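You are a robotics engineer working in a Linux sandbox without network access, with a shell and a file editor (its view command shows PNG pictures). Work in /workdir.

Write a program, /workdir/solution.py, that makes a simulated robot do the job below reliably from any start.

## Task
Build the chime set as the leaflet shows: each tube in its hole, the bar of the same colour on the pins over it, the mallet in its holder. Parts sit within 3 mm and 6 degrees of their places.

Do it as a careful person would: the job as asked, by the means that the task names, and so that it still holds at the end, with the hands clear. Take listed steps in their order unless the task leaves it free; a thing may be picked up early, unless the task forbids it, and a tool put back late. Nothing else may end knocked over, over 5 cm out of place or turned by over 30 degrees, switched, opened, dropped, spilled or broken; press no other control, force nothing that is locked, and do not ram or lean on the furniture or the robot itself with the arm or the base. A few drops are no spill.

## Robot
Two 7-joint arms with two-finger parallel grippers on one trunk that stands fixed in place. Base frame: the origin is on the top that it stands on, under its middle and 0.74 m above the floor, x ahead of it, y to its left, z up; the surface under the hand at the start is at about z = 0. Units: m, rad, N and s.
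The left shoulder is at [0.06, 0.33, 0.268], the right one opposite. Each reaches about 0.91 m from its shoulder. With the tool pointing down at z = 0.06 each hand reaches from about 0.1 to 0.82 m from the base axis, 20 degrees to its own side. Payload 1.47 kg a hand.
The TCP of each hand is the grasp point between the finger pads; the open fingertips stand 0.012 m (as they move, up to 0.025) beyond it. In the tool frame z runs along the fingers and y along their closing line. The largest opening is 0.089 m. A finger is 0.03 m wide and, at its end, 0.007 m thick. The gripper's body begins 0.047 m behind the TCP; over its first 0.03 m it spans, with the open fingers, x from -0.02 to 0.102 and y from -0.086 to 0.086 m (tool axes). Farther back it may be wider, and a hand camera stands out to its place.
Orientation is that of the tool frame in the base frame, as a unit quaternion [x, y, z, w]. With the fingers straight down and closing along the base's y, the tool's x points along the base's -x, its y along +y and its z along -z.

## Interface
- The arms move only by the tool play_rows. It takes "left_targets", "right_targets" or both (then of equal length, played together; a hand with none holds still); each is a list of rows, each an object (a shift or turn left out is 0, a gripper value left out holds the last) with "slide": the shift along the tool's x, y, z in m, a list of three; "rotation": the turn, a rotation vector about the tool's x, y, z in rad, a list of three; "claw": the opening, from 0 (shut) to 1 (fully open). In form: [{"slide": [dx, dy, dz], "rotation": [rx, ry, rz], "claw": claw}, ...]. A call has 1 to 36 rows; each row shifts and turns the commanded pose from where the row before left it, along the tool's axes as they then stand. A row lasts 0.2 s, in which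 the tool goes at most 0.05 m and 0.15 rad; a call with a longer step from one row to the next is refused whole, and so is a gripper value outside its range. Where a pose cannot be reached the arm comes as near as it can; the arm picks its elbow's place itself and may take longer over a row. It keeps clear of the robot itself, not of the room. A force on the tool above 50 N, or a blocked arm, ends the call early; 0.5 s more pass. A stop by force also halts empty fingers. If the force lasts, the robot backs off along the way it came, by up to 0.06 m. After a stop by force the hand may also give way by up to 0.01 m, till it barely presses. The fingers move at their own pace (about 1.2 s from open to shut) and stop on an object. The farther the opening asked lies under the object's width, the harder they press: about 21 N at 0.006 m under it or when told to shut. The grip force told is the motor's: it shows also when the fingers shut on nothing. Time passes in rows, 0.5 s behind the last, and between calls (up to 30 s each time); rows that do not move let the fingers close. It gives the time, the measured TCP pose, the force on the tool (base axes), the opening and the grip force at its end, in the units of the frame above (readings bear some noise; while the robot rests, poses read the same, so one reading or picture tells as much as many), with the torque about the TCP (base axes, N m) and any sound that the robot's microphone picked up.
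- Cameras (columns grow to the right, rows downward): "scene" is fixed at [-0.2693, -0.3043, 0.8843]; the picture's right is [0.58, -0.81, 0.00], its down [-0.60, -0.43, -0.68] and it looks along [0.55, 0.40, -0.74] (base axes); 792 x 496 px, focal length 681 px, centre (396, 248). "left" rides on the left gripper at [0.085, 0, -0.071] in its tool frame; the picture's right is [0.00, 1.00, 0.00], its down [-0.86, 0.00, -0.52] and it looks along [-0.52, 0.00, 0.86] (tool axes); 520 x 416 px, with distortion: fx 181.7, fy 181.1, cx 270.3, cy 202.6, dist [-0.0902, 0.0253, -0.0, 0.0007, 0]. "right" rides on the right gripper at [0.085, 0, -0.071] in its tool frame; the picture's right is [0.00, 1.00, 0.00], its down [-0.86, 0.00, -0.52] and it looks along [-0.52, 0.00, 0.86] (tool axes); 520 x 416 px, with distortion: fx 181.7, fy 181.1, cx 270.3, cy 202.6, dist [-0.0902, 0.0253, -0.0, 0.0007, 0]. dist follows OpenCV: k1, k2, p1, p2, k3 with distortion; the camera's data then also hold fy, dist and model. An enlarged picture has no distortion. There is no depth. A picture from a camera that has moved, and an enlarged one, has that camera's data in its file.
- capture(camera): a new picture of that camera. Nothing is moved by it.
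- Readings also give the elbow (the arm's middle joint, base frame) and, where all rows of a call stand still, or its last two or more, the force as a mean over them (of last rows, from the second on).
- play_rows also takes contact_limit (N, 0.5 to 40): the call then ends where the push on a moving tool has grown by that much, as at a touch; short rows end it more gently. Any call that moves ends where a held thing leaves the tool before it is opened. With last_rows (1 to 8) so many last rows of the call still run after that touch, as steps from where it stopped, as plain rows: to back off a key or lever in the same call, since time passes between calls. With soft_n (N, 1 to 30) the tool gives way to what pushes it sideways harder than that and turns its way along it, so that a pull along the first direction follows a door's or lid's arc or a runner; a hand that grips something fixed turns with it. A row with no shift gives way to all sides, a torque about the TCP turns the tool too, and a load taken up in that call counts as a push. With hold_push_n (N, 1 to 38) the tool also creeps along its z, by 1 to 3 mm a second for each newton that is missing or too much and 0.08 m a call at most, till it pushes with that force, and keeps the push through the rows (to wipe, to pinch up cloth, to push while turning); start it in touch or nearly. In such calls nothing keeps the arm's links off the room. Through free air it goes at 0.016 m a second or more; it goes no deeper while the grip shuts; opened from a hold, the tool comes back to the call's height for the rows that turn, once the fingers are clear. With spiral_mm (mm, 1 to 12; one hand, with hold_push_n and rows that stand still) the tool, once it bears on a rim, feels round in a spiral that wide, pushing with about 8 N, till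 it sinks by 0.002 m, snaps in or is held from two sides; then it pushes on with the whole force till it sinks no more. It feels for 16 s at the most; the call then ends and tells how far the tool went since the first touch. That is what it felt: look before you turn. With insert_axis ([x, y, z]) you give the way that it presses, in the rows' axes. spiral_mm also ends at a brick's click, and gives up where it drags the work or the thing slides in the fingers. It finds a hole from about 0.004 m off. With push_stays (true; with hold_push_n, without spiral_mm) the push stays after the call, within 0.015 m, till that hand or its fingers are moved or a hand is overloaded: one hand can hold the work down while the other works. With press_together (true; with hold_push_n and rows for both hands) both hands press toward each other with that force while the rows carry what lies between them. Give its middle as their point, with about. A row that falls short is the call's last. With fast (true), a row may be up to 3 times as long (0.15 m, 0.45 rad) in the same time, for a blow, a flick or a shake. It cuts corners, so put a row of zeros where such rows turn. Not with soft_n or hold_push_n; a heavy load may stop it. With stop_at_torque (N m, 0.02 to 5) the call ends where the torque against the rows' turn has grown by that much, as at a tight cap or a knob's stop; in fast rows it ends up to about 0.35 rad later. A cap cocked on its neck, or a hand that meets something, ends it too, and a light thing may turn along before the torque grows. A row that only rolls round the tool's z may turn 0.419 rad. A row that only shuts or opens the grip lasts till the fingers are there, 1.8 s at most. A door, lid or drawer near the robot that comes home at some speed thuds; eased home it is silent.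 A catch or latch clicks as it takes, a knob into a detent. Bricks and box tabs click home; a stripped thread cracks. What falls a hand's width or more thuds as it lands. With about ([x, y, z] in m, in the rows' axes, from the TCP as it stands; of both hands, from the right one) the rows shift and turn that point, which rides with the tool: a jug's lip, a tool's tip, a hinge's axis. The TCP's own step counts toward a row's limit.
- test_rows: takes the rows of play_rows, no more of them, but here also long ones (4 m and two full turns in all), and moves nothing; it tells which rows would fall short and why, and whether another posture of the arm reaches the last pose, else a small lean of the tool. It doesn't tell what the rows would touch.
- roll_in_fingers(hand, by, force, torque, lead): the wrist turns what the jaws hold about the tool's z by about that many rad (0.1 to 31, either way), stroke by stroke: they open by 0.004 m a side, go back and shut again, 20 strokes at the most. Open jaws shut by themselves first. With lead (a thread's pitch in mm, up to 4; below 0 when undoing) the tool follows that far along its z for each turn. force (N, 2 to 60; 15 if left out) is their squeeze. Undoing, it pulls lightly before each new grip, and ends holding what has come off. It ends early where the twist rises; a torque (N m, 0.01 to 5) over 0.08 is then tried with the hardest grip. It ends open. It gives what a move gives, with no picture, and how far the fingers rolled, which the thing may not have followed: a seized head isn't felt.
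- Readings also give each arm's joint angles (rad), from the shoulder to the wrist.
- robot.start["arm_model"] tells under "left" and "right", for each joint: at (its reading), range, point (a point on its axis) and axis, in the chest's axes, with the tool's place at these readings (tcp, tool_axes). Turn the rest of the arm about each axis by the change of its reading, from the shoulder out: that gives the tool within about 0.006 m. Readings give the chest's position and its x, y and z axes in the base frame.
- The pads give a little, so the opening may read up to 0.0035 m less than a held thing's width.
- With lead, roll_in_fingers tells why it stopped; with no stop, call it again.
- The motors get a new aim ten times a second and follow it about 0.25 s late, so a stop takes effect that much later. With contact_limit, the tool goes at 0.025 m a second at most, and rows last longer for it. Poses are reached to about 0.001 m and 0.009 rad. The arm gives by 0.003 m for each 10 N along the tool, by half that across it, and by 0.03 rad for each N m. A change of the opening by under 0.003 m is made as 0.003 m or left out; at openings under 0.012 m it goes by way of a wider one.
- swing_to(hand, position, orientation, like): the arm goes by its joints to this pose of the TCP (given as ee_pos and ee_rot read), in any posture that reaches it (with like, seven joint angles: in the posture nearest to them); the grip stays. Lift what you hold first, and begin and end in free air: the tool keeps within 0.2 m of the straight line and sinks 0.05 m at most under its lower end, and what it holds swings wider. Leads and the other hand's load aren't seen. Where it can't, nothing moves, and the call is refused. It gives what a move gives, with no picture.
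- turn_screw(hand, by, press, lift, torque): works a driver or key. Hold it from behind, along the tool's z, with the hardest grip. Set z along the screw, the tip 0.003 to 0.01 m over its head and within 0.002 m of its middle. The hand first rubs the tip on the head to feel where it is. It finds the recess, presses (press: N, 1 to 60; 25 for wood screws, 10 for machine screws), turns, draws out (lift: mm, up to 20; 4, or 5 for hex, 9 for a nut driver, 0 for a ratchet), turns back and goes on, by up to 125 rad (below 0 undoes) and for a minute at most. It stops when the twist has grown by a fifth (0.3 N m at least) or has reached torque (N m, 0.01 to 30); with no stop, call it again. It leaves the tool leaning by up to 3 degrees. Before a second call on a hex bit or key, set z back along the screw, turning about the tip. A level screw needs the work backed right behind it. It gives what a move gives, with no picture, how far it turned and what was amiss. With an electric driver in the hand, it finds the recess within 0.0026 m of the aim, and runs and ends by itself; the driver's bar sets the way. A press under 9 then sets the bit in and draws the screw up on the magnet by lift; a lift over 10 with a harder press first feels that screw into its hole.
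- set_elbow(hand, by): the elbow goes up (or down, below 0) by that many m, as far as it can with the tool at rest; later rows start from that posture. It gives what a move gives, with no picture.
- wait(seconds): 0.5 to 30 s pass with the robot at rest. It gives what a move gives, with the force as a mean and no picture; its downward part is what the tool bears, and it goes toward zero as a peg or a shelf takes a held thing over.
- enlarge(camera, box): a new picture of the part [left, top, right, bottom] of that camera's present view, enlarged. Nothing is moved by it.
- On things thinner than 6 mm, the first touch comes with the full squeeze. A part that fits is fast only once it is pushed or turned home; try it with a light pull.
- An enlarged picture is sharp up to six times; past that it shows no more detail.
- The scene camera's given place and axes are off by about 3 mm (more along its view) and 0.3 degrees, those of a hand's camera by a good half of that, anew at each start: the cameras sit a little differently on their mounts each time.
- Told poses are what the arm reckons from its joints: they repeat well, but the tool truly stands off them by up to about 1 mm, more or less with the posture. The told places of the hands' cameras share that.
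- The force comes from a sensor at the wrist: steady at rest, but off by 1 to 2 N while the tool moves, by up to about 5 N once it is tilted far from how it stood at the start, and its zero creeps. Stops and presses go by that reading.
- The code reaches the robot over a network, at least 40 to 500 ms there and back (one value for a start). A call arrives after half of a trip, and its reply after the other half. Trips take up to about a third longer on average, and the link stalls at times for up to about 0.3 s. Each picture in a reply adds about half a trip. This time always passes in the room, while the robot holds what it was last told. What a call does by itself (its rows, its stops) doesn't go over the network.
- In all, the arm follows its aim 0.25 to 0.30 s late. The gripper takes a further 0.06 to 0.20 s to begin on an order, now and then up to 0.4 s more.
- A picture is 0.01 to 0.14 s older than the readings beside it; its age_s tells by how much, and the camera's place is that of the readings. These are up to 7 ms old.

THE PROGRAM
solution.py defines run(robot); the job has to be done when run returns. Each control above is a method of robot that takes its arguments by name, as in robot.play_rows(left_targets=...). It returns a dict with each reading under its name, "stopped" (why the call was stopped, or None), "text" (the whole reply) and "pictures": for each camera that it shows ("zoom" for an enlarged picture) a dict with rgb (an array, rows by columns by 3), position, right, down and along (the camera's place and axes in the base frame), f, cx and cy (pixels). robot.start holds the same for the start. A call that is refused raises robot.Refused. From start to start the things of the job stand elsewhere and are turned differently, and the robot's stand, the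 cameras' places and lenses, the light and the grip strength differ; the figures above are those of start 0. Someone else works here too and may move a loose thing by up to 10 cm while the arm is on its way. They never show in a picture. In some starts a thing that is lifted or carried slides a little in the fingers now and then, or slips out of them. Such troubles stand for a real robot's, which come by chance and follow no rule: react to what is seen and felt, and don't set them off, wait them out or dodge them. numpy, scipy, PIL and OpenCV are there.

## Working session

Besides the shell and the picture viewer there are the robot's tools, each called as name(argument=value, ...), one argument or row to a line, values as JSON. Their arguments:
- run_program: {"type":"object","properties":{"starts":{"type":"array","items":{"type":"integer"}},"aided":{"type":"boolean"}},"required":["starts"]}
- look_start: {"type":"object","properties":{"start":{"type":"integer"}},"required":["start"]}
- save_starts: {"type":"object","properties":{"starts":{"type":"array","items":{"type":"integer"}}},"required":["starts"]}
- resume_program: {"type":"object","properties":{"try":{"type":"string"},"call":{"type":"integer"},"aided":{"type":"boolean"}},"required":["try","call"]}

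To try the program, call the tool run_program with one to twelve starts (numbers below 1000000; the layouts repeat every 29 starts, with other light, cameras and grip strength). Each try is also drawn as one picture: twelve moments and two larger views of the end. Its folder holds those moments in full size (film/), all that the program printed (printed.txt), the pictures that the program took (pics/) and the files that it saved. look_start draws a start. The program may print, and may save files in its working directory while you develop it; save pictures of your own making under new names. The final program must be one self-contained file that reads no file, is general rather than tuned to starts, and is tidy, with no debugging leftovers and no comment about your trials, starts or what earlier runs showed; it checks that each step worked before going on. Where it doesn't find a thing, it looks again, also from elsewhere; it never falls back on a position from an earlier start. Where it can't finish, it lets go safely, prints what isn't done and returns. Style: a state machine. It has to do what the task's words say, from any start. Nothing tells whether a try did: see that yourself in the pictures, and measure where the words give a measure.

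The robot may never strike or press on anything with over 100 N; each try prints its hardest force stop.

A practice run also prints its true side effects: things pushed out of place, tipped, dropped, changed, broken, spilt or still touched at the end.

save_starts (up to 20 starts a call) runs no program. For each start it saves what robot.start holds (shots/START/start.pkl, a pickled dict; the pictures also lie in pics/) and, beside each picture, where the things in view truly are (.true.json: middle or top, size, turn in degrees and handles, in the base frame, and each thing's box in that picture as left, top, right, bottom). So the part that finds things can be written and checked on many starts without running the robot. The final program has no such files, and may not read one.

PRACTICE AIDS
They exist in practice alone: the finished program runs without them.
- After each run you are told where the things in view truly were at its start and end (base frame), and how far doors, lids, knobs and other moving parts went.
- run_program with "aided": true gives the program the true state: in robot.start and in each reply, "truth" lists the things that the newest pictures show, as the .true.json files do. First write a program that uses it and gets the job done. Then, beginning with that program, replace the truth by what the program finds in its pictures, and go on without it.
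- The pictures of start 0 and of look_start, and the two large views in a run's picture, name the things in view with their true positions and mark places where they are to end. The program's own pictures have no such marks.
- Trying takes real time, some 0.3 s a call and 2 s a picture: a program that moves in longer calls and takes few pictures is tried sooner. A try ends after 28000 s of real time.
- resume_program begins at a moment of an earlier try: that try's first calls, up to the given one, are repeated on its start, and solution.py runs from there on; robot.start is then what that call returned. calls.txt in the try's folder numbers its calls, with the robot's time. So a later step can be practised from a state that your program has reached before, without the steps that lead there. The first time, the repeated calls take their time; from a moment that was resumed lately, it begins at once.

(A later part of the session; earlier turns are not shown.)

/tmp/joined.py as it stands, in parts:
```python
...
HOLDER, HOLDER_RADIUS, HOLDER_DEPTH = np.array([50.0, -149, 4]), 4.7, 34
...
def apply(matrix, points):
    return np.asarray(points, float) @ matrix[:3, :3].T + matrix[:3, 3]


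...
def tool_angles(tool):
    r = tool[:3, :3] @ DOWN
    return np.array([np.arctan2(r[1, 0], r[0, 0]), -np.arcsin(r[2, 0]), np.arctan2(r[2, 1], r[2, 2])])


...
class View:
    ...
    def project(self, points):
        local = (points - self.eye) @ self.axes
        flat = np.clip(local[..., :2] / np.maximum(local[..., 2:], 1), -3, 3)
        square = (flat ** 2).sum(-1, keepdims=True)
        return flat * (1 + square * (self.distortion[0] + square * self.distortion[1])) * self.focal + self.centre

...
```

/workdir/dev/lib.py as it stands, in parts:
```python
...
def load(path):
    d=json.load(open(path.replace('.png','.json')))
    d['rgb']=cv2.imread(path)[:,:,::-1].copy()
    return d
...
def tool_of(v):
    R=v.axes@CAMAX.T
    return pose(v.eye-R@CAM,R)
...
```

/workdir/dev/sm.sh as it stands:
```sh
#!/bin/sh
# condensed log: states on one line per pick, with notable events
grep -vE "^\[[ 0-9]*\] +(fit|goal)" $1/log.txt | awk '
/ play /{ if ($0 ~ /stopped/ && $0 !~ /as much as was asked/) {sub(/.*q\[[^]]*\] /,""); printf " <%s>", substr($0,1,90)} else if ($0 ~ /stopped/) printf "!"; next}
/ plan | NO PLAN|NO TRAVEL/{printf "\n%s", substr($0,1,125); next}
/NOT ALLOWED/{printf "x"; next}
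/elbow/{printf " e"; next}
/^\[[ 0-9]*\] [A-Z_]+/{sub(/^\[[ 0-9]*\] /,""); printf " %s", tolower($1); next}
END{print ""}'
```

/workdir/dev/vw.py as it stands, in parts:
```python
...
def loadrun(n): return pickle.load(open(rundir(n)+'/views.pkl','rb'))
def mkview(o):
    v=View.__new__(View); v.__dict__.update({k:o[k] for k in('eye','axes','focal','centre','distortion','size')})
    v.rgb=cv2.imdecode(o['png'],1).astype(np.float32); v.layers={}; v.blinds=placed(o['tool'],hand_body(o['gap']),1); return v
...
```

View /workdir/view/m1.png

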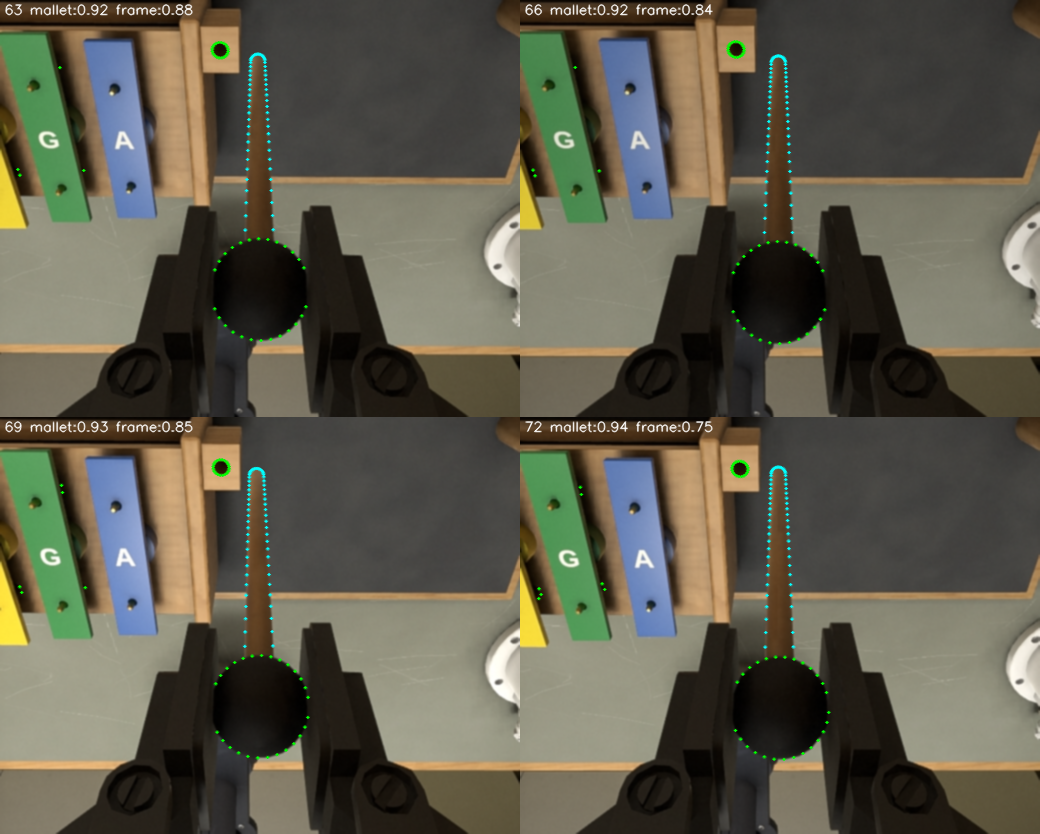

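```bash
cd /workdir/dev; cat > t1.py <<'E'
from vw import *
V,S=loadrun('14.2')
for k in (63,66,69,72):
    o=V[k]; v=mkview(o)
    f=[f for f in o['fits'] if f[0]=='frame'][0]
    c=v.project(apply(f[1],HOLDER)); 
    x,y=c.round().astype(int); w=v.rgb[y-14:y+15,x-14:x+15].mean(-1); m=np.clip((90-w)/60,0,1)
    yy,xx=np.mgrid[-14:15,-14:15]; cx,cy=x+(m*xx).sum()/m.sum(),y+(m*yy).sum()/m.sum()
    ray=v.axes@np.r_[(np.array([cx,cy])-v.centre)/v.focal,1]; P=v.eye+ray*(90.5-v.eye[2])/ray[2]
    print(k,c,(round(cx,1),round(cy,1)),P,apply(f[1],HOLDER),o['tool'][:3,3],np.degrees(tool_angles(o['tool'])),np.degrees(tool_angles(tool_of(v))),tool_of(v)[:3,3],v.focal,v.centre,v.distortion)
E
python3 t1.py; grep -n "enlarge" ../runs/014_start2/calls.txt | sed -n 58,75p | cut -c1-200
```

```text
63 [219.71  49.77] (np.float64(219.8), np.float64(49.6)) [283.99 -10.77  90.5 ] [283.92 -10.74  90.51] [284.1 -32.3 279.6] [-179.89   -0.23   -0.11] [-179.82   -0.13    0.01] [283.79 -30.74 277.46] [451.6 451.6] [253.9 154.8] (0, 0)
66 [215.56  49.06] (np.float64(215.7), np.float64(48.9)) [283.9  -10.94  90.5 ] [283.82 -10.89  90.53] [283.7 -33.2 281. ] [-179.89    0.11    0.  ] [-179.89    0.25    0.21] [282.77 -31.79 278.3 ] [454. 454.] [252.5 154.5] (0, 0)
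69 [220.67  50.1 ] (np.float64(220.7), np.float64(50.0)) [282.62 -11.33  90.5 ] [282.6  -11.29  90.58] [283.5 -32.6 280.8] [179.89  -0.11  -0.23] [179.95  -0.07  -0.02] [282.67 -30.87 278.28] [451.6 451.6] [253.9 154.8] (0, 0)
72 [219.49  51.5 ] (np.float64(219.5), np.float64(51.4)) [281.74 -11.72  90.5 ] [281.7  -11.69  90.61] [282.6 -33.6 280.4] [179.66  -0.    -0.11] [179.71  -0.02   0.01] [282.14 -31.85 277.7 ] [451.6 451.6] [253.9 154.8] (0, 0)
272:272 366.4 s enlarge
280:280 377.9 s enlarge
285:285 384.6 s enlarge
290:290 389.5 s enlarge
295:295 399.9 s enlarge
303:303 411.4 s enlarge
313:313 424.7 s enlarge
316:316 429.2 s enlarge
324:324 441.9 s enlarge
333:333 454.5 s enlarge
336:336 458.1 s enlarge
344:344 469.8 s enlarge
353:353 482.4 s enlarge
356:356 485.9 s enlarge
364:364 497.4 s enlarge
373:373 510.0 s enlarge
379:379 520.2 s enlarge
380:380 520.4 s enlarge
```

```bash
cd /workdir; grep -n "plan blue tube right lay down" runs/014_start6/log.txt | head; awk '/plan blue tube right lay down/{c++} c>=1 && c<=5' runs/014_start6/log.txt | head -90 | cut -c1-260
```

```text
157:[ 259  194]   plan blue tube right lay down at[ 417.3 -199.6   30.9] [107  34  -6] w42/54 c2.6 14.6s
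175:[ 298  220]   plan blue tube right lay down at[ 418.3 -201.7   31.1] [-72 -23   5] w42/54 c2.7 11.6s
191:[ 338  253]   plan blue tube right lay down at[ 418.5 -201.7   31.2] [-72 -23   5] w42/54 c2.7 9.7s
207:[ 372  282]   plan blue tube right lay down at[ 418.3 -201.7   31.1] [-72 -23   5] w42/54 c2.7 9.2s
223:[ 409  313]   plan blue tube right lay down at[ 418.2 -201.8   31.1] [-72 -23   6] w42/54 c2.7 11.4s
[ 259  194]   plan blue tube right lay down at[ 417.3 -199.6   30.9] [107  34  -6] w42/54 c2.6 14.6s
[ 259  194] APPROACH blue tube
[ 264  200]     play right n16  -> [ 400.2 -169.5   79.9] [106.7  34.2  -6. ] gap54.4 F[ 0.3  0.2 -0.1] q[ 1.   0.1 -0.3  2.5 -0.7  0.9  2.5] 
[ 265  200]     fit v33 blue tube q0.72 n63 [ 441.  -196.6   16.2] z[53.7 19.5  4.9] yaw-52.2 d[ 0.7  0.8 -0. ]
[ 265  200]     fit v33 blue tube q0.83 n63 [ 442.1 -196.4   11.4] z[53.6 19.6  5.1] yaw-51.7 d[ 1.8  1.  -4.8]
[ 265  200] CHOOSE blue tube
[ 268  200]     NOT ALLOWED right [ 198.4 -128.5   53.6] [180  60   0] right hand would fall short: row 4, 5, 6, 7 (row 4: joint 4 at its end (1 is at the shoulder); short by 0.006 m and 0.0 rad; another posture of the arm reaches the last pose)
[ 270  200]     NOT ALLOWED right [ 233.4 -128.6   53.6] [180  60   0] right hand would fall short: row 4, 5, 6, 7 (row 4: joint 4 at its end (1 is at the shoulder); short by 0.006 m and 0.0 rad; another posture of the arm reaches the last pose)
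[ 276  207]     play right n16  -> [ 279.7 -478.5  340.1] [89.8 -0.2  0. ] gap54.4 F[ 0.1 -0.5  0.2] q[ 0.8 -1.2 -0.7  2.3 -0.6  1.9  1.8] 
[ 277  207]   NO PLAN blue tube [ 442.1 -196.4   11.4] z[53.6 19.6  5.1] yaw-51.7 11.4s
[ 281  212]     play right n16  -> [ 274.6 -243.8  330.3] [179.9  -0.3   0.1] gap54.1 F[-0.5 -0.1  0.3] q[ 1.5 -1.1 -0.5  2.4 -0.5  1.8  1.1] 
[ 283  212]     fit v35 blue tube q0.25 n54 [288.3  35.5  94.2] z[-2.7  9.1 56.5] yaw0.1 d[  3.3 -10.8  -4.4]
[ 284  212]     fit v34 blue tube q0.81 n55 [ 440.7 -197.9   16.2] z[53.9 18.7  5.1] yaw-52.5 
[ 286  212]     fit v36 blue tube q0.80 n55 [ 440.7 -197.7   16.2] z[53.7 19.2  5. ] yaw-52.1 
[ 286  212] CHOOSE blue tube
[ 289  212]     NOT ALLOWED right [ 198.4 -128.5   53.6] [180  60   0] right hand would fall short: row 4, 5, 6, 7 (row 4: joint 2, 4 at its end (1 is at the shoulder); short by 0.006 m and 0.0 rad; another posture of the arm reaches the last pose)
[ 291  212]     NOT ALLOWED right [ 233.4 -128.6   53.6] [180  60   0] right hand would fall short: row 4, 5, 6, 7 (row 4: joint 2, 4 at its end (1 is at the shoulder); short by 0.006 m and 0.0 rad; another posture of the arm reaches the last pose)
[ 295  220]     play right n14  -> [ 280.3 -478.2  339.6] [90.2  0.1 -0.1] gap54.1 F[-0.1  0.2 -0.5] q[ 0.8 -1.2 -0.7  2.3 -0.6  1.9  1.8] 
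[ 298  220]   plan blue tube right lay down at[ 418.3 -201.7   31.1] [-72 -23   5] w42/54 c2.7 11.6s
[ 298  220] APPROACH blue tube
[ 310  233]     play right n44  -> [ 405.3 -181.6   86.1] [-72.5 -23.    5.5] gap54.1 F[0.2 0.4 0.3] q[ 2.2 -1.  -1.5  2.5 -1.3  1.5 -0.4] 
[ 311  233]     fit v37 blue tube q0.75 n63 [ 440.4 -195.9   16.1] z[53.4 20.1  5. ] yaw-51.5 d[-0.3  1.8 -0.1]
[ 311  233]     fit v37 blue tube q0.74 n63 [ 441.  -197.3   14.9] z[53.8 19.2  4.2] yaw-55.1 d[ 0.4  0.4 -1.3]
[ 311  233] GRASP blue tube
[ 313  236]     play right n2  -> [ 412.7 -190.    58.5] [-71.7 -22.9   5.4] gap54.1 F[0.  0.  0.6] q[ 2.2 -1.  -1.6  2.5 -1.4  1.5 -0.4] 
[ 316  238]     play right n6 6 -> [ 415.9 -197.5   40.7] [-71.6 -22.9   5.3] gap54.4 F[0.2 0.1 1.5] q[ 2.2 -1.  -1.6  2.5 -1.5  1.4 -0.4] stopped in row 6 (right hand): the force on the tool changed by as much as was asked; the commanded pose now lies on the 
[ 319  240]     play right n4  -> [ 407.8 -183.7   77.2] [-71.7 -22.9   5.4] gap54.1 F[0.1 0.4 0.1] q[ 2.2 -1.  -1.5  2.5 -1.4  1.5 -0.4] 
[ 319  240] RECOVER blue tube
[ 324  245]     play right n22  -> [ 273.8 -245.1  329.3] [179.9  -0.   -0.1] gap54.1 F[-0.2  0.1  0.2] q[ 1.3 -1.1 -0.5  2.4 -0.4  1.7  1. ] 
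[ 326  245]     fit v39 blue tube q0.25 n54 [288.4  35.3  94.3] z[-2.6  9.3 56.5] yaw0.1 d[  3.4 -11.1  -4.3]
[ 326  245]     fit v38 blue tube q0.79 n55 [ 440.8 -197.9   16.2] z[54.  18.5  5.1] yaw-52.7 
[ 328  245]     fit v40 blue tube q0.82 n55 [ 440.8 -197.7   16.2] z[53.7 19.3  5. ] yaw-61.6 
[ 328  245] CHOOSE blue tube
[ 336  253]     play right n14  -> [ 281.4 -478.7  338.7] [90.2 -0.   0. ] gap54.1 F[0.2 0.2 0.4] q[ 0.7 -1.1 -0.6  2.3 -0.6  1.8  1.7] 
[ 338  253]   plan blue tube right lay down at[ 418.5 -201.7   31.2] [-72 -23   5] w42/54 c2.7 9.7s
[ 338  253] APPROACH blue tube
[ 347  263]     play right n37  -> [ 406.  -180.9   86.6] [-71.9 -22.6   5.3] gap54.1 F[ 0.  -0.3 -0.4] q[ 2.2 -0.9 -1.5  2.5 -1.3  1.5 -0.4] 
[ 348  263]     fit v41 blue tube q0.72 n63 [ 440.3 -196.2   16.2] z[53.4 20.1  4.9] yaw-61.0 d[-0.5  1.5 -0.1]
[ 348  263]     fit v41 blue tube q0.75 n63 [ 440.7 -197.1   15.4] z[53.8 19.3  4.2] yaw-62.9 d[-0.1  0.6 -0.9]
[ 348  263] GRASP blue tube
[ 349  265]     play right n2  -> [ 411.1 -189.4   59.1] [-71.6 -22.9   5.6] gap54.1 F[0.  0.1 0.4] q[ 2.2 -0.9 -1.6  2.5 -1.4  1.4 -0.4] 
[ 352  267]     play right n6 6 -> [ 416.8 -196.4   39.6] [-71.6 -22.8   5.7] gap54.1 F[1.4 1.3 0. ] q[ 2.2 -0.9 -1.6  2.5 -1.5  1.4 -0.4] stopped in row 6 (right hand): the force on the tool changed by as much as was asked; the commanded pose now lies on the 
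[ 353  269]     play right n4  -> [ 407.6 -184.5   76.5] [-71.6 -22.8   5.7] gap54.1 F[0.2 0.2 0.1] q[ 2.2 -0.9 -1.5  2.5 -1.3  1.4 -0.4] 
[ 353  269] RECOVER blue tube
[ 359  274]     play right n23  -> [ 276.1 -242.7  330.5] [179.5  -0.2   0.1] gap54.1 F[-0.3 -0.6  0.1] q[ 1.3 -1.  -0.5  2.4 -0.4  1.7  1. ] 
[ 361  274]     fit v43 blue tube q0.25 n54 [288.5  35.7  94. ] z[-2.7  9.  56.5] yaw0.1 d[  3.5 -10.7  -4.6]
[ 361  274]     fit v42 blue tube q0.77 n55 [ 440.6 -198.    16.2] z[54.  18.4  5.1] yaw-52.8 
[ 363  274]     fit v44 blue tube q0.81 n55 [ 440.6 -197.7   16.2] z[53.7 19.2  5. ] yaw-52.1 
[ 363  274] CHOOSE blue tube
[ 369  282]     play right n14  -> [ 280.9 -478.5  340.4] [89.8 -0.3  0.2] gap54.1 F[-0.1  0.2  0.3] q[ 0.6 -1.1 -0.6  2.3 -0.6  1.8  1.7] 
[ 372  282]   plan blue tube right lay down at[ 418.3 -201.7   31.1] [-72 -23   5] w42/54 c2.7 9.2s
[ 372  282] APPROACH blue tube
[ 381  293]     play right n37  -> [ 405.2 -181.2   86.1] [-72.3 -23.1   5.2] gap54.1 F[-0.4  0.3 -0.2] q[ 2.2 -0.8 -1.5  2.5 -1.3  1.4 -0.4] 
[ 381  293]     fit v45 blue tube q0.72 n63 [ 440.1 -195.8   16.1] z[53.4 20.2  5. ] yaw-51.3 d[-0.5  1.9 -0.1]
[ 381  293]     fit v45 blue tube q0.73 n63 [ 440.9 -197.3   14.8] z[53.8 19.3  4.2] yaw-54.9 d[ 0.3  0.4 -1.5]
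[ 381  293] GRASP blue tube
[ 382  295]     play right n2  -> [ 411.6 -190.1   57.9] [-71.3 -22.8   5.2] gap54.1 F[-0.1 -0.1  0.5] q[ 2.2 -0.9 -1.6  2.5 -1.4  1.3 -0.4] 
[ 385  297]     play right n6 6 -> [ 417.  -197.    38.6] [-71.4 -22.7   5.4] gap54.1 F[1.5 1.4 0.1] q[ 2.2 -0.9 -1.7  2.5 -1.4  1.3 -0.4] stopped in row 6 (right hand): the force on the tool changed by as much as was asked; the commanded pose now lies on the 
[ 386  299]     play right n4  -> [ 407.7 -184.3   75.4] [-71.3 -22.7   5.4] gap54.1 F[ 0.  -0.2 -0.3] q[ 2.2 -0.8 -1.5  2.5 -1.3  1.4 -0.4] 
[ 386  299] RECOVER blue tube
[ 392  305]     play right n23  -> [ 273.9 -244.2  329.8] [180.   -0.    0.1] gap54.1 F[-0.2  0.1  0.1] q[ 1.3 -1.  -0.5  2.4 -0.4  1.7  1. ] 
[ 394  305]     fit v47 blue tube q0.25 n54 [288.3  35.3  94.3] z[-2.6  9.1 56.5] yaw0.0 d[  3.2 -11.1  -4.3]
[ 395  305]     fit v46 blue tube q0.76 n55 [ 440.6 -197.8   16.2] z[53.9 18.9  5.1] yaw-52.4 
[ 397  305]     fit v48 blue tube q0.81 n55 [ 440.6 -197.8   16.2] z[53.7 19.2  5.1] yaw-52.0 
[ 397  305] CHOOSE blue tube
[ 406  313]     play right n14  -> [ 279.1 -478.1  340. ] [90.  -0.  -0.2] gap54.1 F[0.3 0.1 0.4] q[ 0.6 -1.1 -0.6  2.3 -0.6  1.8  1.7] 
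[ 409  313]   plan blue tube right lay down at[ 418.2 -201.8   31.1] [-72 -23   6] w42/54 c2.7 11.4s
[ 409  313] APPROACH blue tube
[ 417  323]     play right n37  -> [ 405.  -181.2   85.8] [-72.5 -22.9   5.6] gap54.1 F[-0.4  0.5 -0.3] q[ 2.2 -0.7 -1.5  2.5 -1.2  1.3 -0.4] 
[ 418  323]     fit v49 blue tube q0.73 n63 [ 440.5 -196.3   16.2] z[53.4 20.1  4.9] yaw-51.5 d[-0.1  1.5 -0. ]
[ 418  323]     fit v49 blue tube q0.75 n63 [ 440.9 -197.2   15.4] z[53.7 19.5  4.3] yaw-54.4 d[ 0.3  0.6 -0.8]
[ 418  323] GRASP blue tube
[ 419  325]     play right n2  -> [ 412.6 -191.    59.5] [-71.4 -22.5   5.1] gap54.1 F[0.1 0.  0.1] q[ 2.2 -0.7 -1.6  2.5 -1.3  1.2 -0.4] 
[ 421  327]     play right n6 6 -> [ 417.8 -199.3   34.5] [-71.3 -23.    5.5] gap54.1 F[ 0.4  0.  -0.3] q[ 2.3 -0.8 -1.7  2.5 -1.4  1.2 -0.4] 
[ 423  328]     play right n1 6 -> [ 418.7 -199.8   31.6] [-71.4 -23.    5.5] gap54.1 F[0.  0.1 0.5] q[ 2.3 -0.8 -1.7  2.5 -1.4  1.2 -0.4] 
[ 426  330]     play right n1  -> [ 418.6 -199.9   31.4] [-71.4 -23.    5.5] gap41.7 F[-0.4  0.1  0.2] q[ 2.3 -0.8 -1.7  2.5 -1.4  1.2 -0.4] 
[ 429  332]     play right n4  -> [ 411.4 -191.5   66.6] [-71.4 -23.    5.5] gap41.7 F[-0.3 -0.2  0. ] q[ 2.2 -0.7 -1.6  2.5 -1.3  1.2 -0.4] 
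[ 429  332] CARRY blue tube
[ 437  337]     play right n19  -> [ 211.8 -126.4   60.4] [179.9  -0.2   4.9] gap41.7 F[-0.2  0.2  0.1] q[ 1.8 -0.6 -1.   2.9 -0.7  0.8  1.5] 
[ 437  337] ALIGN blue tube
[ 438  337]     fit v50 blue tube q0.68 n52 [ 215.6 -149.7   45. ] z[ -0.1 -57.1   4.7] yaw-31.5 d[ 0.8 -0.9 -0.3]
[ 438  337]     fit v50 blue tube q0.68 n52 [ 215.5 -149.7   44.9] z[ -0.3 -57.1   4.6] yaw-12.8 
[ 438  337] LOWER blue tube
[ 438  337]   goal lay down [ 210.9 -126.    43.5] [-180.    -0.     5.3] rise 16 held [ 3.9 21.9 17.4] z[-0.  57.3  0.2] yaw-1.5
[ 441  339]     play right n1  -> [ 211.4 -125.6   53.9] [179.9   0.2   5.2] gap41.7 F[ 0.3  0.4 -0.1] q[ 1.8 -0.5 -1.   2.9 -0.8  0.8  1.5] 
[ 443  340]     play right n2 6 -> [ 210.4 -125.9   48.4] [179.9   0.2   5.2] gap41.7 F[-0.2 -0.2  0.2] q[ 1.9 -0.5 -1.   2.9 -0.8  0.7  1.5] 
[ 445  341]     play right n1 6 -> [ 211.2 -125.9   45.8] [179.9  -0.2   5.6] gap41.7 F[ 0.  -0.2  0.5] q[ 1.9 -0.5 -1.1  2.9 -0.7  0.7  1.5] 
[ 447  342]     play right n4 7 -> [ 210.8 -126.1   44. ] [-179.5   -0.1    5.6] gap41.7 F[-0.3 -0.4  0.9] q[ 1.9 -0.5 -1.1  2.9 -0.7  0.7  1.5] stopped in row 4 (right hand): the force on the tool changed by as much as was asked; the commanded pose now lies o
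[ 447  342] RELEASE blue tube
[ 450  344]     play right n1  -> [ 210.8 -126.2   43.9] [-179.5   -0.1    5.6] gap50.3 F[ 0.  -0.1  0. ] q[ 1.9 -0.5 -1.1  2.9 -0.7  0.7  1.5] 
```

```bash
cd /workdir/dev; python3 vw.py 14.6 33 37 41 49; ls ../runs/014_start6/film; python3 -c "
import json
for c in ('scene','right'):
  t=json.load(open('../shots/6/pics/000_%s.true.json'%c))
  for x in t['things']:
    if 'tube' in x['name'] or 'leaf' in x['name'] or 'door' in x['name']: print(x)"
```

```text
00_0s.png
01_24s.png
02_57s.png
03_83s.png
04_113s.png
05_147s.png
06_196s.png
07_246s.png
08_309s.png
09_383s.png
10_499s.png
11_607s.png
{'name': 'resonator tube', 'centre': [0.235, -0.13, 0.05], 'size': [0.03, 0.029, 0.075], 'yaw': -90.0, 'tilt': 0, 'foot_top_z': [0.012, 0.087], 'box': [418, 325, 435, 357]}
{'name': 'resonator tube', 'centre': [0.362, -0.071, 0.045], 'size': [0.03, 0.029, 0.066], 'yaw': 73.0, 'tilt': 0, 'foot_top_z': [0.012, 0.078], 'box': [445, 271, 461, 300]}
{'name': 'resonator tube', 'centre': [0.219, -0.241, 0.041], 'size': [0.03, 0.029, 0.058], 'yaw': -125.0, 'tilt': 0, 'foot_top_z': [0.012, 0.07], 'box': [453, 376, 471, 402]}
{'name': 'resonator tube', 'centre': [0.372, -0.125, 0.036], 'size': [0.03, 0.029, 0.048], 'yaw': 174.0, 'tilt': 0, 'foot_top_z': [0.012, 0.06], 'box': [468, 290, 484, 314]}
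{'name': 'resonator tube', 'centre': [0.421, -0.203, 0.014], 'size': [0.03, 0.029, 0.042], 'yaw': 113.0, 'tilt': 86, 'foot_top_z': [-0.008, 0.036], 'box': [510, 307, 531, 332]}
{'name': 'sliding door', 'centre': [0.54, 0.119, 0.301], 'handles': [[0.485, -0.33, 0.285]], 'moves': 'slides', 'axis': [0.0, 1.0, 0.0], 'now': 0.97, 'shut_open': [0.0, 0.97], 'box': [298, 0, 792, 321]}
{'name': 'chime set leaflet', 'centre': [0.458, 0.137, 0.149], 'size': [0.42, 0.11, 0.297], 'yaw': -90.0, 'tilt': 0, 'foot_top_z': [0.0, 0.297], 'box': [339, 59, 507, 288]}
{'name': 'resonator tube', 'centre': [0.235, -0.13, 0.05], 'size': [0.03, 0.029, 0.075], 'yaw': -90.0, 'tilt': 0, 'foot_top_z': [0.012, 0.087], 'box': [346, 61, 380, 85]}
{'name': 'resonator tube', 'centre': [0.362, -0.071, 0.045], 'size': [0.03, 0.029, 0.066], 'yaw': 73.0, 'tilt': 0, 'foot_top_z': [0.012, 0.078], 'box': [361, 136, 389, 157]}
{'name': 'resonator tube', 'centre': [0.219, -0.241, 0.041], 'size': [0.03, 0.029, 0.058], 'yaw': -125.0, 'tilt': 0, 'foot_top_z': [0.012, 0.07], 'box': [291, 49, 312, 73]}
{'name': 'resonator tube', 'centre': [0.372, -0.125, 0.036], 'size': [0.03, 0.029, 0.048], 'yaw': 174.0, 'tilt': 0, 'foot_top_z': [0.012, 0.06], 'box': [338, 140, 358, 158]}
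{'name': 'resonator tube', 'centre': [0.421, -0.203, 0.014], 'size': [0.03, 0.029, 0.042], 'yaw': 113.0, 'tilt': 86, 'foot_top_z': [-0.008, 0.036], 'box': [301, 155, 316, 176]}
{'name': 'sliding door', 'centre': [0.54, 0.119, 0.301], 'handles': [[0.485, -0.33, 0.285]], 'moves': 'slides', 'axis': [0.0, 1.0, 0.0], 'now': 0.97, 'shut_open': [0.0, 0.97], 'box': [178, 196, 577, 423]}
{'name': 'chime set leaflet', 'centre': [0.458, 0.137, 0.149], 'size': [0.42, 0.11, 0.297], 'yaw': -90.0, 'tilt': 0, 'foot_top_z': [0.0, 0.297], 'box': [348, 157, 549, 280]}
```

View /workdir/view/m1.png

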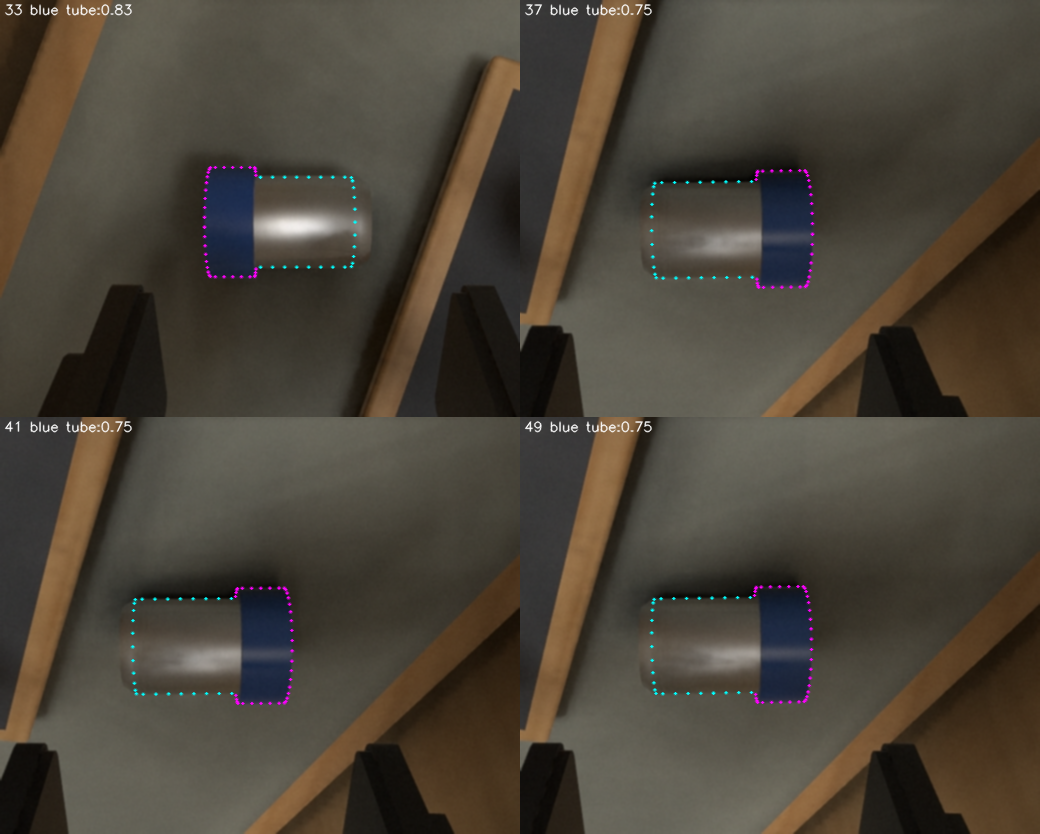

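```bash
cd /workdir; dev/sm.sh runs/014_start15 | grep -v "NO TRAVEL" | cut -c1-250 | head -20; n=$(grep -n "NO TRAVEL" runs/014_start15/log.txt | head -1 | cut -d: -f1); sed -n "$((n-75)),$((n+2))p" runs/014_start15/log.txt | grep -v " fit " | cut -c1-230
```

```text
 find_frame survey choose
[  85   58]   plan orange tube right seat at[335.8 -58.4  89. ] [-105    0    0] w30/42 c0.0 1.2s approach grasp carry align lower release choose
[ 131   90]   plan red tube right seat at[ 166.2 -108.4   86. ] [-120    0    0] w30/42 c0.0 1.3s approach grasp carry align lower release choose
[ 175  118]   plan blue tube right seat at[ 315.7 -169.8   64.9] [-120  -15    0] w30/42 c0.5 1.3s approach grasp carry align lower release choose
[ 213  146]   plan yellow tube right seat at[ 259.2 -280.7   69. ] [-165    0    0] w30/42 c0.0 1.1s approach grasp carry align lower release choose
[ 268  174]   plan green tube right lay down at[124.3 -48.4  32.6] [-165    3    0] w30/42 c0.1 18.7s approach grasp carry align lower! release choose
[ 303  206]   plan green tube right stand up at[ 189.9 -128.2   44.4] [  0 -26   0] w30/42 c0.9 1.3s approach grasp carry align carry align carry align lower release e choose
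[ 354  242]   plan green tube right seat at[ 214.6 -164.6   71. ] [-135    0    0] w30/42 c0.0 1.8s approach grasp carry align lower release e choose
[ 401  274]   NO PLAN orange bar [284.6 318.8  27. ] z[-0.1 -0.1 57.3] yaw0.0 0.1s
[ 403  274]   NO PLAN green bar [284.7 362.8  27. ] z[-0.1 -0.  57.3] yaw0.0 2.1s
[ 406  274]   NO PLAN red bar [284.6 406.8  27. ] z[-0.2 -0.  57.3] yaw0.0 3.4s
[ 410  274]   NO PLAN blue bar [284.5 450.8  27. ] z[-0.1 -0.1 57.3] yaw0.0 3.8s
[ 415  274]   NO PLAN yellow bar [284.4 494.9  27. ] z[-0.1 -0.  57.3] yaw-0.0 4.4s
[ 441  292]   NO PLAN orange bar [284.5 319.1  27. ] z[-0.  -0.1 57.3] yaw0.0 0.1s
[ 443  292]   NO PLAN green bar [284.6 363.2  27. ] z[-0.1 -0.  57.3] yaw0.0 2.0s
[ 445  292]   NO PLAN red bar [284.5 407.1  27. ] z[-0.1 -0.  57.3] yaw0.0 2.5s
[ 448  292]   NO PLAN blue bar [284.4 451.2  27. ] z[-0.1 -0.1 57.3] yaw0.0 2.9s
[ 451  292]   NO PLAN yellow bar [284.3 495.2  27. ] z[-0.1 -0.  57.3] yaw0.0 2.8s
[ 472  292]   NO PLAN orange bar [284.5 319.1  27. ] z[-0.  -0.1 57.3] yaw0.1 0.1s
[ 474  292]   NO PLAN green bar [284.6 363.2  27. ] z[-0.1 -0.  57.3] yaw0.0 1.8s
[ 286  198] LOWER green tube
[ 286  198]   goal lay down [ 194.5 -128.    44.6] [-179.1    1.1   -0.1] rise 16 held [-6.5 -0.5 16.4] z[-57.   -0.9  -5.3] yaw81.8
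[ 288  199]     play right n1  -> [ 194.4 -128.4   54.3] [-179.2    1.1    0. ] gap30.4 F[ 0.2  0.3 -0.5] q[ 0.7 -0.5  0.4  3.   0.3  0.5  0.8] 
[ 291  200]     play right n2 6 -> [ 194.7 -127.9   49.8] [-179.2    1.    -0.1] gap30.4 F[0.  0.2 0.2] q[ 0.7 -0.4  0.4  3.   0.3  0.5  0.8] 
[ 293  201]     play right n2 6 -> [ 194.9 -127.7   46.3] [-179.2    1.1    0. ] gap30.4 F[-0.2  0.5 -0.2] q[ 0.7 -0.4  0.4  3.   0.3  0.5  0.8] 
[ 297  203]     play right n4 7 -> [ 194.2 -128.7   44.2] [-179.2    1.1   -0.1] gap30.4 F[-0.2  0.   0.9] q[ 0.7 -0.4  0.4  3.   0.3  0.5  0.8] stopped in row 4 (right hand): the force on the tool changed by as much as was asked;
[ 297  203] RELEASE green tube
[ 299  204]     play right n1  -> [ 194.7 -127.7   44.1] [-179.2    1.1   -0.1] gap38.1 F[-0.1  0.2  0.2] q[ 0.7 -0.4  0.4  3.   0.3  0.5  0.8] 
[ 301  206]     play right n4  -> [ 193.  -128.3  104.7] [-179.2    1.3   -0.2] gap38.1 F[0.1 0.3 0.1] q[ 0.7 -0.7  0.3  3.   0.3  0.8  0.8] 
[ 302  206] CHOOSE green tube
[ 303  206]   plan green tube right stand up at[ 189.9 -128.2   44.4] [  0 -26   0] w30/42 c0.9 1.3s
[ 303  206] APPROACH green tube
[ 308  214]     play right n28  -> [ 163.9 -128.3   97.5] [  0.3 -25.9   0. ] gap41.9 F[0.  0.2 0.1] q[ 1.3 -0.8  0.2  3.1 -0.5  0.8 -1.4] 
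[ 309  214] GRASP green tube
[ 311  215]     play right n2  -> [ 176.6 -129.8   71.4] [  0.1 -26.5  -0.2] gap41.9 F[0.3 0.1 0.1] q[ 1.2 -0.7  0.2  3.2 -0.6  0.6 -1.3] 
[ 313  217]     play right n6 6 -> [ 188.9 -128.2   46.7] [  0.2 -26.5  -0.2] gap41.9 F[0.1 0.4 0. ] q[ 0.9 -0.5  0.3  3.1 -0.8  0.4 -1.2] 
[ 314  218]     play right n1 6 -> [ 189.5 -128.7   44.8] [  0.1 -26.5  -0. ] gap41.9 F[-0.2  0.3 -0.1] q[ 0.9 -0.5  0.3  3.1 -0.8  0.4 -1.2] 
[ 317  220]     play right n1  -> [ 189.7 -128.7   45.1] [ -0.1 -26.2   0.4] gap30.4 F[-0.1  0.4  0.6] q[ 0.9 -0.5  0.3  3.1 -0.8  0.4 -1.2] 
[ 320  221]     play right n4  -> [ 177.2 -129.    79.3] [  0.2 -26.5  -0.2] gap30.4 F[ 0.1  0.  -0.4] q[ 1.2 -0.7  0.2  3.2 -0.6  0.6 -1.3] 
[ 320  221] CARRY green tube
[ 327  226]     play right n18  -> [ 220.7 -177.3   74.9] [-60.1  60.2   0. ] gap30.4 F[-0.2  0.   0.1] q[ 1.4 -0.7 -1.6  2.9  0.2  0.9 -2.3] 
[ 327  226] ALIGN green tube
[ 328  226] CARRY green tube
[ 332  229]     play right n4  -> [ 221.1 -177.2   82. ] [-59.9  50.6   0.3] gap30.4 F[-0.2 -0.1  0. ] q[ 1.2 -0.7 -1.3  3.   0.2  0.8 -2.2] 
[ 332  229] ALIGN green tube
[ 333  229] CARRY green tube
[ 337  231]     play right n5  -> [ 221.8 -177.    78.5] [-59.5  57.8   0.6] gap30.4 F[-0.3  0.1  0. ] q[ 1.3 -0.7 -1.5  2.9  0.2  0.9 -2.3] 
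[ 337  231] ALIGN green tube
[ 338  231] LOWER green tube
[ 338  231]   goal stand up [ 222.1 -176.4   64.3] [-59.8  55.5   0.6] rise 16 held [ 6.1 -1.9 16.4] z[ 47.2   0.3 -32.4] yaw-134.3
[ 339  232]     play right n1  -> [ 222.  -176.3   74.7] [-60.3  55.6   0.3] gap30.4 F[-0.3  0.2 -0.2] q[ 1.3 -0.6 -1.5  2.9  0.2  0.8 -2.3] 
[ 341  234]     play right n2 6 -> [ 222.1 -176.1   69. ] [-60.4  55.6   0.4] gap30.4 F[-0.1 -0.1  0. ] q[ 1.3 -0.6 -1.5  2.9  0.2  0.8 -2.3] 
[ 342  235]     play right n1 6 -> [ 222.7 -176.7   66.7] [-59.7  55.4   0.4] gap30.4 F[0.2 0.1 0. ] q[ 1.4 -0.6 -1.6  2.9  0.2  0.8 -2.3] 
[ 345  236]     play right n4 7 -> [ 221.9 -176.3   63.5] [-59.8  55.7   0.3] gap30.4 F[-0.1  0.   3.3] q[ 1.4 -0.6 -1.6  2.9  0.2  0.8 -2.3] 
[ 347  237]     play right n1  -> [ 221.9 -176.2   63.6] [-59.8  55.6   0.4] gap30.4 F[0.  0.7 1.1] q[ 1.4 -0.6 -1.6  2.9  0.2  0.8 -2.3] 
[ 347  237] RELEASE green tube
[ 348  238]     play right n1  -> [ 221.8 -176.2   63.5] [-59.1  55.8   1.3] gap38.4 F[0.  0.2 0.2] q[ 1.4 -0.6 -1.6  2.9  0.2  0.8 -2.3] 
[ 349  240]     play right n4  -> [ 246.2 -219.3   97.5] [-59.2  55.5   1.3] gap38.4 F[-0.2  0.   0. ] q[ 1.1 -0.6 -1.5  2.8  0.2  1.  -2.3] 
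[ 351  242]     elbow [ 1.1 -0.6 -1.5  2.8  0.2  1.  -2.3] -> [ 0.4 -0.1 -0.6  2.8  0.7  1.3 -2.7] [-0.1  0.2 -0.1]
[ 352  242] CHOOSE green tube
[ 354  242]   plan green tube right seat at[ 214.6 -164.6   71. ] [-135    0    0] w30/42 c0.0 1.8s
[ 354  242] APPROACH green tube
[ 362  249]     play right n14  -> [ 214.3 -164.6  130.8] [-135.    -0.2    0.3] gap42.4 F[-0.5  0.2  0. ] q[ 1.7 -1.2 -0.9  2.9 -0.9  1.4  0.8] 
[ 363  249] GRASP green tube
[ 366  251]     play right n2  -> [ 214.  -163.9  100.5] [-135.     0.1    0.1] gap42.4 F[-0.6  0.1 -0.4] q[ 1.7 -1.2 -1.   3.  -1.   1.3  0.8] 
[ 368  253]     play right n6 6 -> [ 213.4 -165.3   74.4] [-135.1    0.1    0.1] gap42.4 F[-0.4  0.3  0.1] q[ 1.7 -1.1 -1.1  3.  -1.1  1.2  0.8] 
[ 369  254]     play right n1 6 -> [ 214.2 -164.4   71.3] [-135.1    0.1    0.1] gap42.4 F[-0.2  0.1  0.2] q[ 1.7 -1.1 -1.2  3.  -1.1  1.2  0.8] 
[ 371  256]     play right n1  -> [ 213.9 -164.1   71.4] [-135.1    0.1   -0.3] gap30.4 F[-0.2  0.6  0.3] q[ 1.7 -1.1 -1.2  3.  -1.1  1.2  0.8] 
[ 373  257]     play right n4  -> [ 213.4 -164.7  109.2] [-135.     0.2    0.2] gap30.4 F[-0.2  0.5  0.1] q[ 1.7 -1.2 -1.   2.9 -0.9  1.3  0.8] 
[ 373  257] CARRY green tube
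[ 381  262]     play right n18  -> [282.8  92.4 161.7] [-45.   -0.1   0. ] gap30.4 F[-0.2  0.2 -0.4] q[ 2.9 -1.  -1.5  2.  -1.   1.4 -0.6] 
[ 381  262] ALIGN green tube
[ 382  262] LOWER green tube
[ 382  262]   goal seat [286.3  92.  113. ] [-45.1  -0.3  -2. ] rise 48 held [ 2.1 -1.7  9.6] z[ -0.3  -2.  -57.3] yaw135.3
[ 384  264]     play right n1  -> [285.9  91.8 155.7] [-44.9  -0.4  -2.1] gap30.4 F[-0.2  0.1  0. ] q[ 3.  -1.  -1.5  2.  -1.   1.4 -0.6] 
[ 386  265]     play right n2 6 -> [286.5  91.9 149.7] [-45.   -0.4  -2.1] gap30.4 F[-0.2  0.4 -0.2] q[ 3.  -1.  -1.5  2.  -1.   1.4 -0.6] 
[ 387  266]     play right n1 6 -> [286.4  92.1 147.3] [-44.9  -0.4  -2.1] gap30.4 F[-0.4  0.2 -0.3] q[ 3.  -1.  -1.5  2.  -1.   1.4 -0.6] 
[ 394  270]     play right n17 7 -> [286.3  91.6 111.9] [-45.4  -0.4  -2.1] gap30.4 F[-0.5  0.2  0.1] q[ 3.  -1.  -1.6  2.  -1.1  1.3 -0.6] 
[ 394  270] RELEASE green tube
[ 396  271]     play right n1  -> [286.4  91.7 112. ] [-45.4  -0.4  -2.1] gap38.4 F[-0.4  0.2  0.4] q[ 3.  -1.  -1.6  2.  -1.1  1.3 -0.6] 
[ 398  273]     play right n4  -> [287.7  93.  172.2] [-45.5  -0.5  -2. ] gap38.4 F[-0.4  0.5 -0.1] q[ 2.9 -1.  -1.5  2.  -1.   1.4 -0.6] 
[ 400  274]     elbow [ 2.9 -1.  -1.5  2.  -1.   1.4 -0.6] -> [ 3.1 -0.3 -1.9  2.  -0.4  1.1 -1. ] [-0.3  0.2 -0.1]
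[ 401  274] CHOOSE green tube
[ 401  274]   NO PLAN orange bar [284.6 318.8  27. ] z[-0.1 -0.1 57.3] yaw0.0 0.1s
[ 401  274]   NO TRAVEL right [287.4  93.2 172.1] [-46   0  -2] [ 3.1 -0.3 -1.9  2.  -0.4  1.1 -1. ] -> [ 280. -478.  340.] [90  0  0]
[ 401  274]   NO TRAVEL right [287.4  93.2 172.1] [-46   0  -2] [ 3.1 -0.3 -1.9  2.  -0.4  1.1 -1. ] -> [ 280. -478.  340.] [90  0  0]
[ 401  274]   NO TRAVEL right [287.4  93.2 172.1] [-46   0  -2] [ 3.1 -0.3 -1.9  2.  -0.4  1.1 -1. ] -> [ 280. -478.  340.] [90  0  0]
```

```bash
cd /workdir; for d in runs/01[0-4]_start*; do grep -B4 -A3 -H "left the tool" $d/log.txt | sed 's/runs\///; s/\/log.txt//' | cut -c1-215; done
```

```text
010_start0-[ 6049  2288]     play left n1 {'contact_limit': 6} -> [284.5 413.8  44.3] [-179.9   -0.5   -0.3] gap38.0 F[-1.3 -0.3 -1. ] q[ 0.5 -0.6 -1.1  3.  -0.9  0.7  0.3] 
010_start0-[ 6050  2289]     play left n1  -> [284.6 413.8  44.4] [-179.9   -0.2   -0. ] gap26.0 F[-1.4 -0.5 -1. ] q[ 0.5 -0.6 -1.1  3.  -0.9  0.7  0.3] 
010_start0-[ 6052  2291]     play left n4  -> [285.2 412.9  83.4] [-179.9   -0.6   -0.1] gap26.0 F[-1.2 -0.4 -1.5] q[ 0.4 -0.8 -0.9  3.  -0.8  0.9  0.2] 
010_start0-[ 6052  2291] CARRY green bar
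010_start0:[ 6055  2294]     play left n19  -> [285.5 287.3 223.9] [-179.9   -0.3   -0.2] gap0.0 F[-1.2 -0.1 -1.6] q[ 0.6 -0.9 -0.3  2.7 -0.3  1.3  0.5] stopped in row 11 (left hand): the held thing left the tool; t
010_start0-[ 6055  2294] RECOVER green bar
010_start0-[ 6056  2296]     play left n1  -> [285.3 287.4 223.5] [-179.9   -0.3   -0.2] gap30.0 F[-1.3 -0.1 -1.1] q[ 0.6 -0.9 -0.3  2.7 -0.3  1.3  0.5] 
010_start0-[ 6058  2300]     play left n17  -> [279.9 478.7 340.2] [-89.8  -0.2  -0. ] gap30.0 F[-1.5 -0.5 -1.7] q[ 0.  -0.8 -0.4  2.3 -0.3  1.6  1.3] 
013_start5-[ 464  367]     play left n1 6 -> [283.9 494.5  44.5] [-179.9    0.2   -0.2] gap37.8 F[0.  0.4 0.2] q[ 0.1 -0.3 -0.9  2.9 -0.5  0.5 -0.3] 
013_start5-[ 467  368]     play left n1  -> [283.8 494.5  44.6] [-179.9    0.2   -0.2] gap26.1 F[-0.1  0.4  0.3] q[ 0.1 -0.3 -0.9  2.9 -0.5  0.5 -0.3] 
013_start5-[ 469  370]     play left n4  -> [283.8 494.9  83.3] [180.   -0.1   0.3] gap26.1 F[-0.1  0.  -0.4] q[ 0.  -0.5 -0.8  2.9 -0.5  0.7 -0.3] 
013_start5-[ 469  370] CARRY yellow bar
013_start5:[ 472  373]     play left n16  -> [284.  455.5 154.7] [180.   -0.    0.1] gap0.0 F[-0.1  0.2  0.2] q[ 0.  -0.8 -0.5  2.8 -0.4  1.1 -0.1] stopped in row 6 (left hand): the held thing left the tool; the com
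013_start5-[ 472  373] RECOVER yellow bar
013_start5-[ 473  374]     play left n1  -> [284.1 455.4 154.6] [180.   -0.    0.1] gap30.0 F[-0.1  0.3  0. ] q[ 0.  -0.8 -0.5  2.8 -0.4  1.1 -0.1] 
013_start5-[ 475  377]     play left n8  -> [273.9 407.  329.7] [180.  -0.   0.] gap30.0 F[0.2 0.1 0.2] q[ 0.1 -0.9 -0.3  2.4 -0.2  1.6 -0.1] 
014_start13-[ 262  174]     play right n1 6 -> [ 105.2 -154.6   31.3] [-174.6   50.5    0.1] gap42.3 F[ 0.8  0.8 -0.2] q[ 1.3 -0.1  0.8  3.  -0.9  0.9  2.9] 
014_start13-[ 263  175]     play right n1  -> [ 105.  -154.4   31.5] [-175.3   50.4   -0.8] gap30.4 F[0.8 1.  0.7] q[ 1.3 -0.1  0.8  3.  -0.9  0.9  2.9] 
014_start13-[ 265  177]     play right n5  -> [  81.3 -155.8   57.9] [-174.7   51.    -0.2] gap30.4 F[ 0.9  0.6 -0.1] q[ 1.6 -0.3  0.8  3.  -0.6  1.   2.7] 
014_start13-[ 265  177] CARRY red tube
014_start13:[ 267  178]     play right n19  -> [  82.1 -156.1   64.1] [-174.9   51.    -0.2] gap0.0 F[ 0.9  0.2 -0.2] q[ 1.6 -0.3  0.8  3.  -0.5  1.   2.6] stopped in row 1 (right hand): the held thing left the tool
014_start13-[ 267  178] RECOVER red tube
014_start13-[ 268  179]     play right n1  -> [  82.1 -156.1   64.2] [-174.9   51.    -0.2] gap29.9 F[ 0.8  0.6 -0.1] q[ 1.6 -0.3  0.8  3.  -0.5  1.   2.6] 
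014_start13-[ 272  183]     play right n15  -> [275.7 -93.6 330.1] [-179.8   -0.1   -0. ] gap29.9 F[-0.7  0.3  0. ] q[ 1.8 -0.8 -0.7  2.2 -0.4  1.6  1.3] 
--
014_start13-[ 503  340]     play left n2  -> [284.7 449.   74.8] [-179.5    0.    -0.1] gap38.0 F[-0.2 -0.2 -0.3] q[-0.1 -0.5 -0.5  3.  -0.4  0.7 -0.2] 
014_start13-[ 505  342]     play left n6 6 -> [285.1 449.   47.6] [-179.8    0.1   -0.1] gap38.0 F[-0.2 -0.1 -0.5] q[-0.1 -0.4 -0.5  3.  -0.4  0.5 -0.2] 
014_start13-[ 506  343]     play left n1 6 -> [285.3 448.7  43.9] [-179.9    0.1   -0.1] gap38.0 F[-0.4 -0.2  0.3] q[-0.1 -0.4 -0.5  3.  -0.4  0.5 -0.2] 
014_start13-[ 508  345]     play left n1  -> [285.4 448.8  44. ] [-179.9    0.1   -0.2] gap26.1 F[-0.4 -0.1  0.3] q[-0.1 -0.4 -0.5  3.  -0.4  0.5 -0.2] 
014_start13:[ 510  346]     play left n4  -> [284.7 449.3  83. ] [-179.4    0.6   -0.2] gap0.0 F[-0.2 -0.3  0. ] q[-0.1 -0.6 -0.5  3.  -0.4  0.7 -0.2] stopped in row 4 (left hand): the held thing left the tool; the 
014_start13-[ 510  346] RECOVER blue bar
014_start13-[ 512  348]     play left n1  -> [284.6 449.5  82.8] [-179.4    0.6   -0.2] gap29.9 F[-0.1 -0.3 -0.2] q[-0.1 -0.6 -0.5  3.  -0.4  0.7 -0.2] 
014_start13-[ 514  350]     play left n9  -> [274.2 406.3 329.7] [179.9   0.2  -0.1] gap29.9 F[-0.6 -0.4 -0.7] q[-0.  -0.9 -0.2  2.4 -0.1  1.6 -0.1] 
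```

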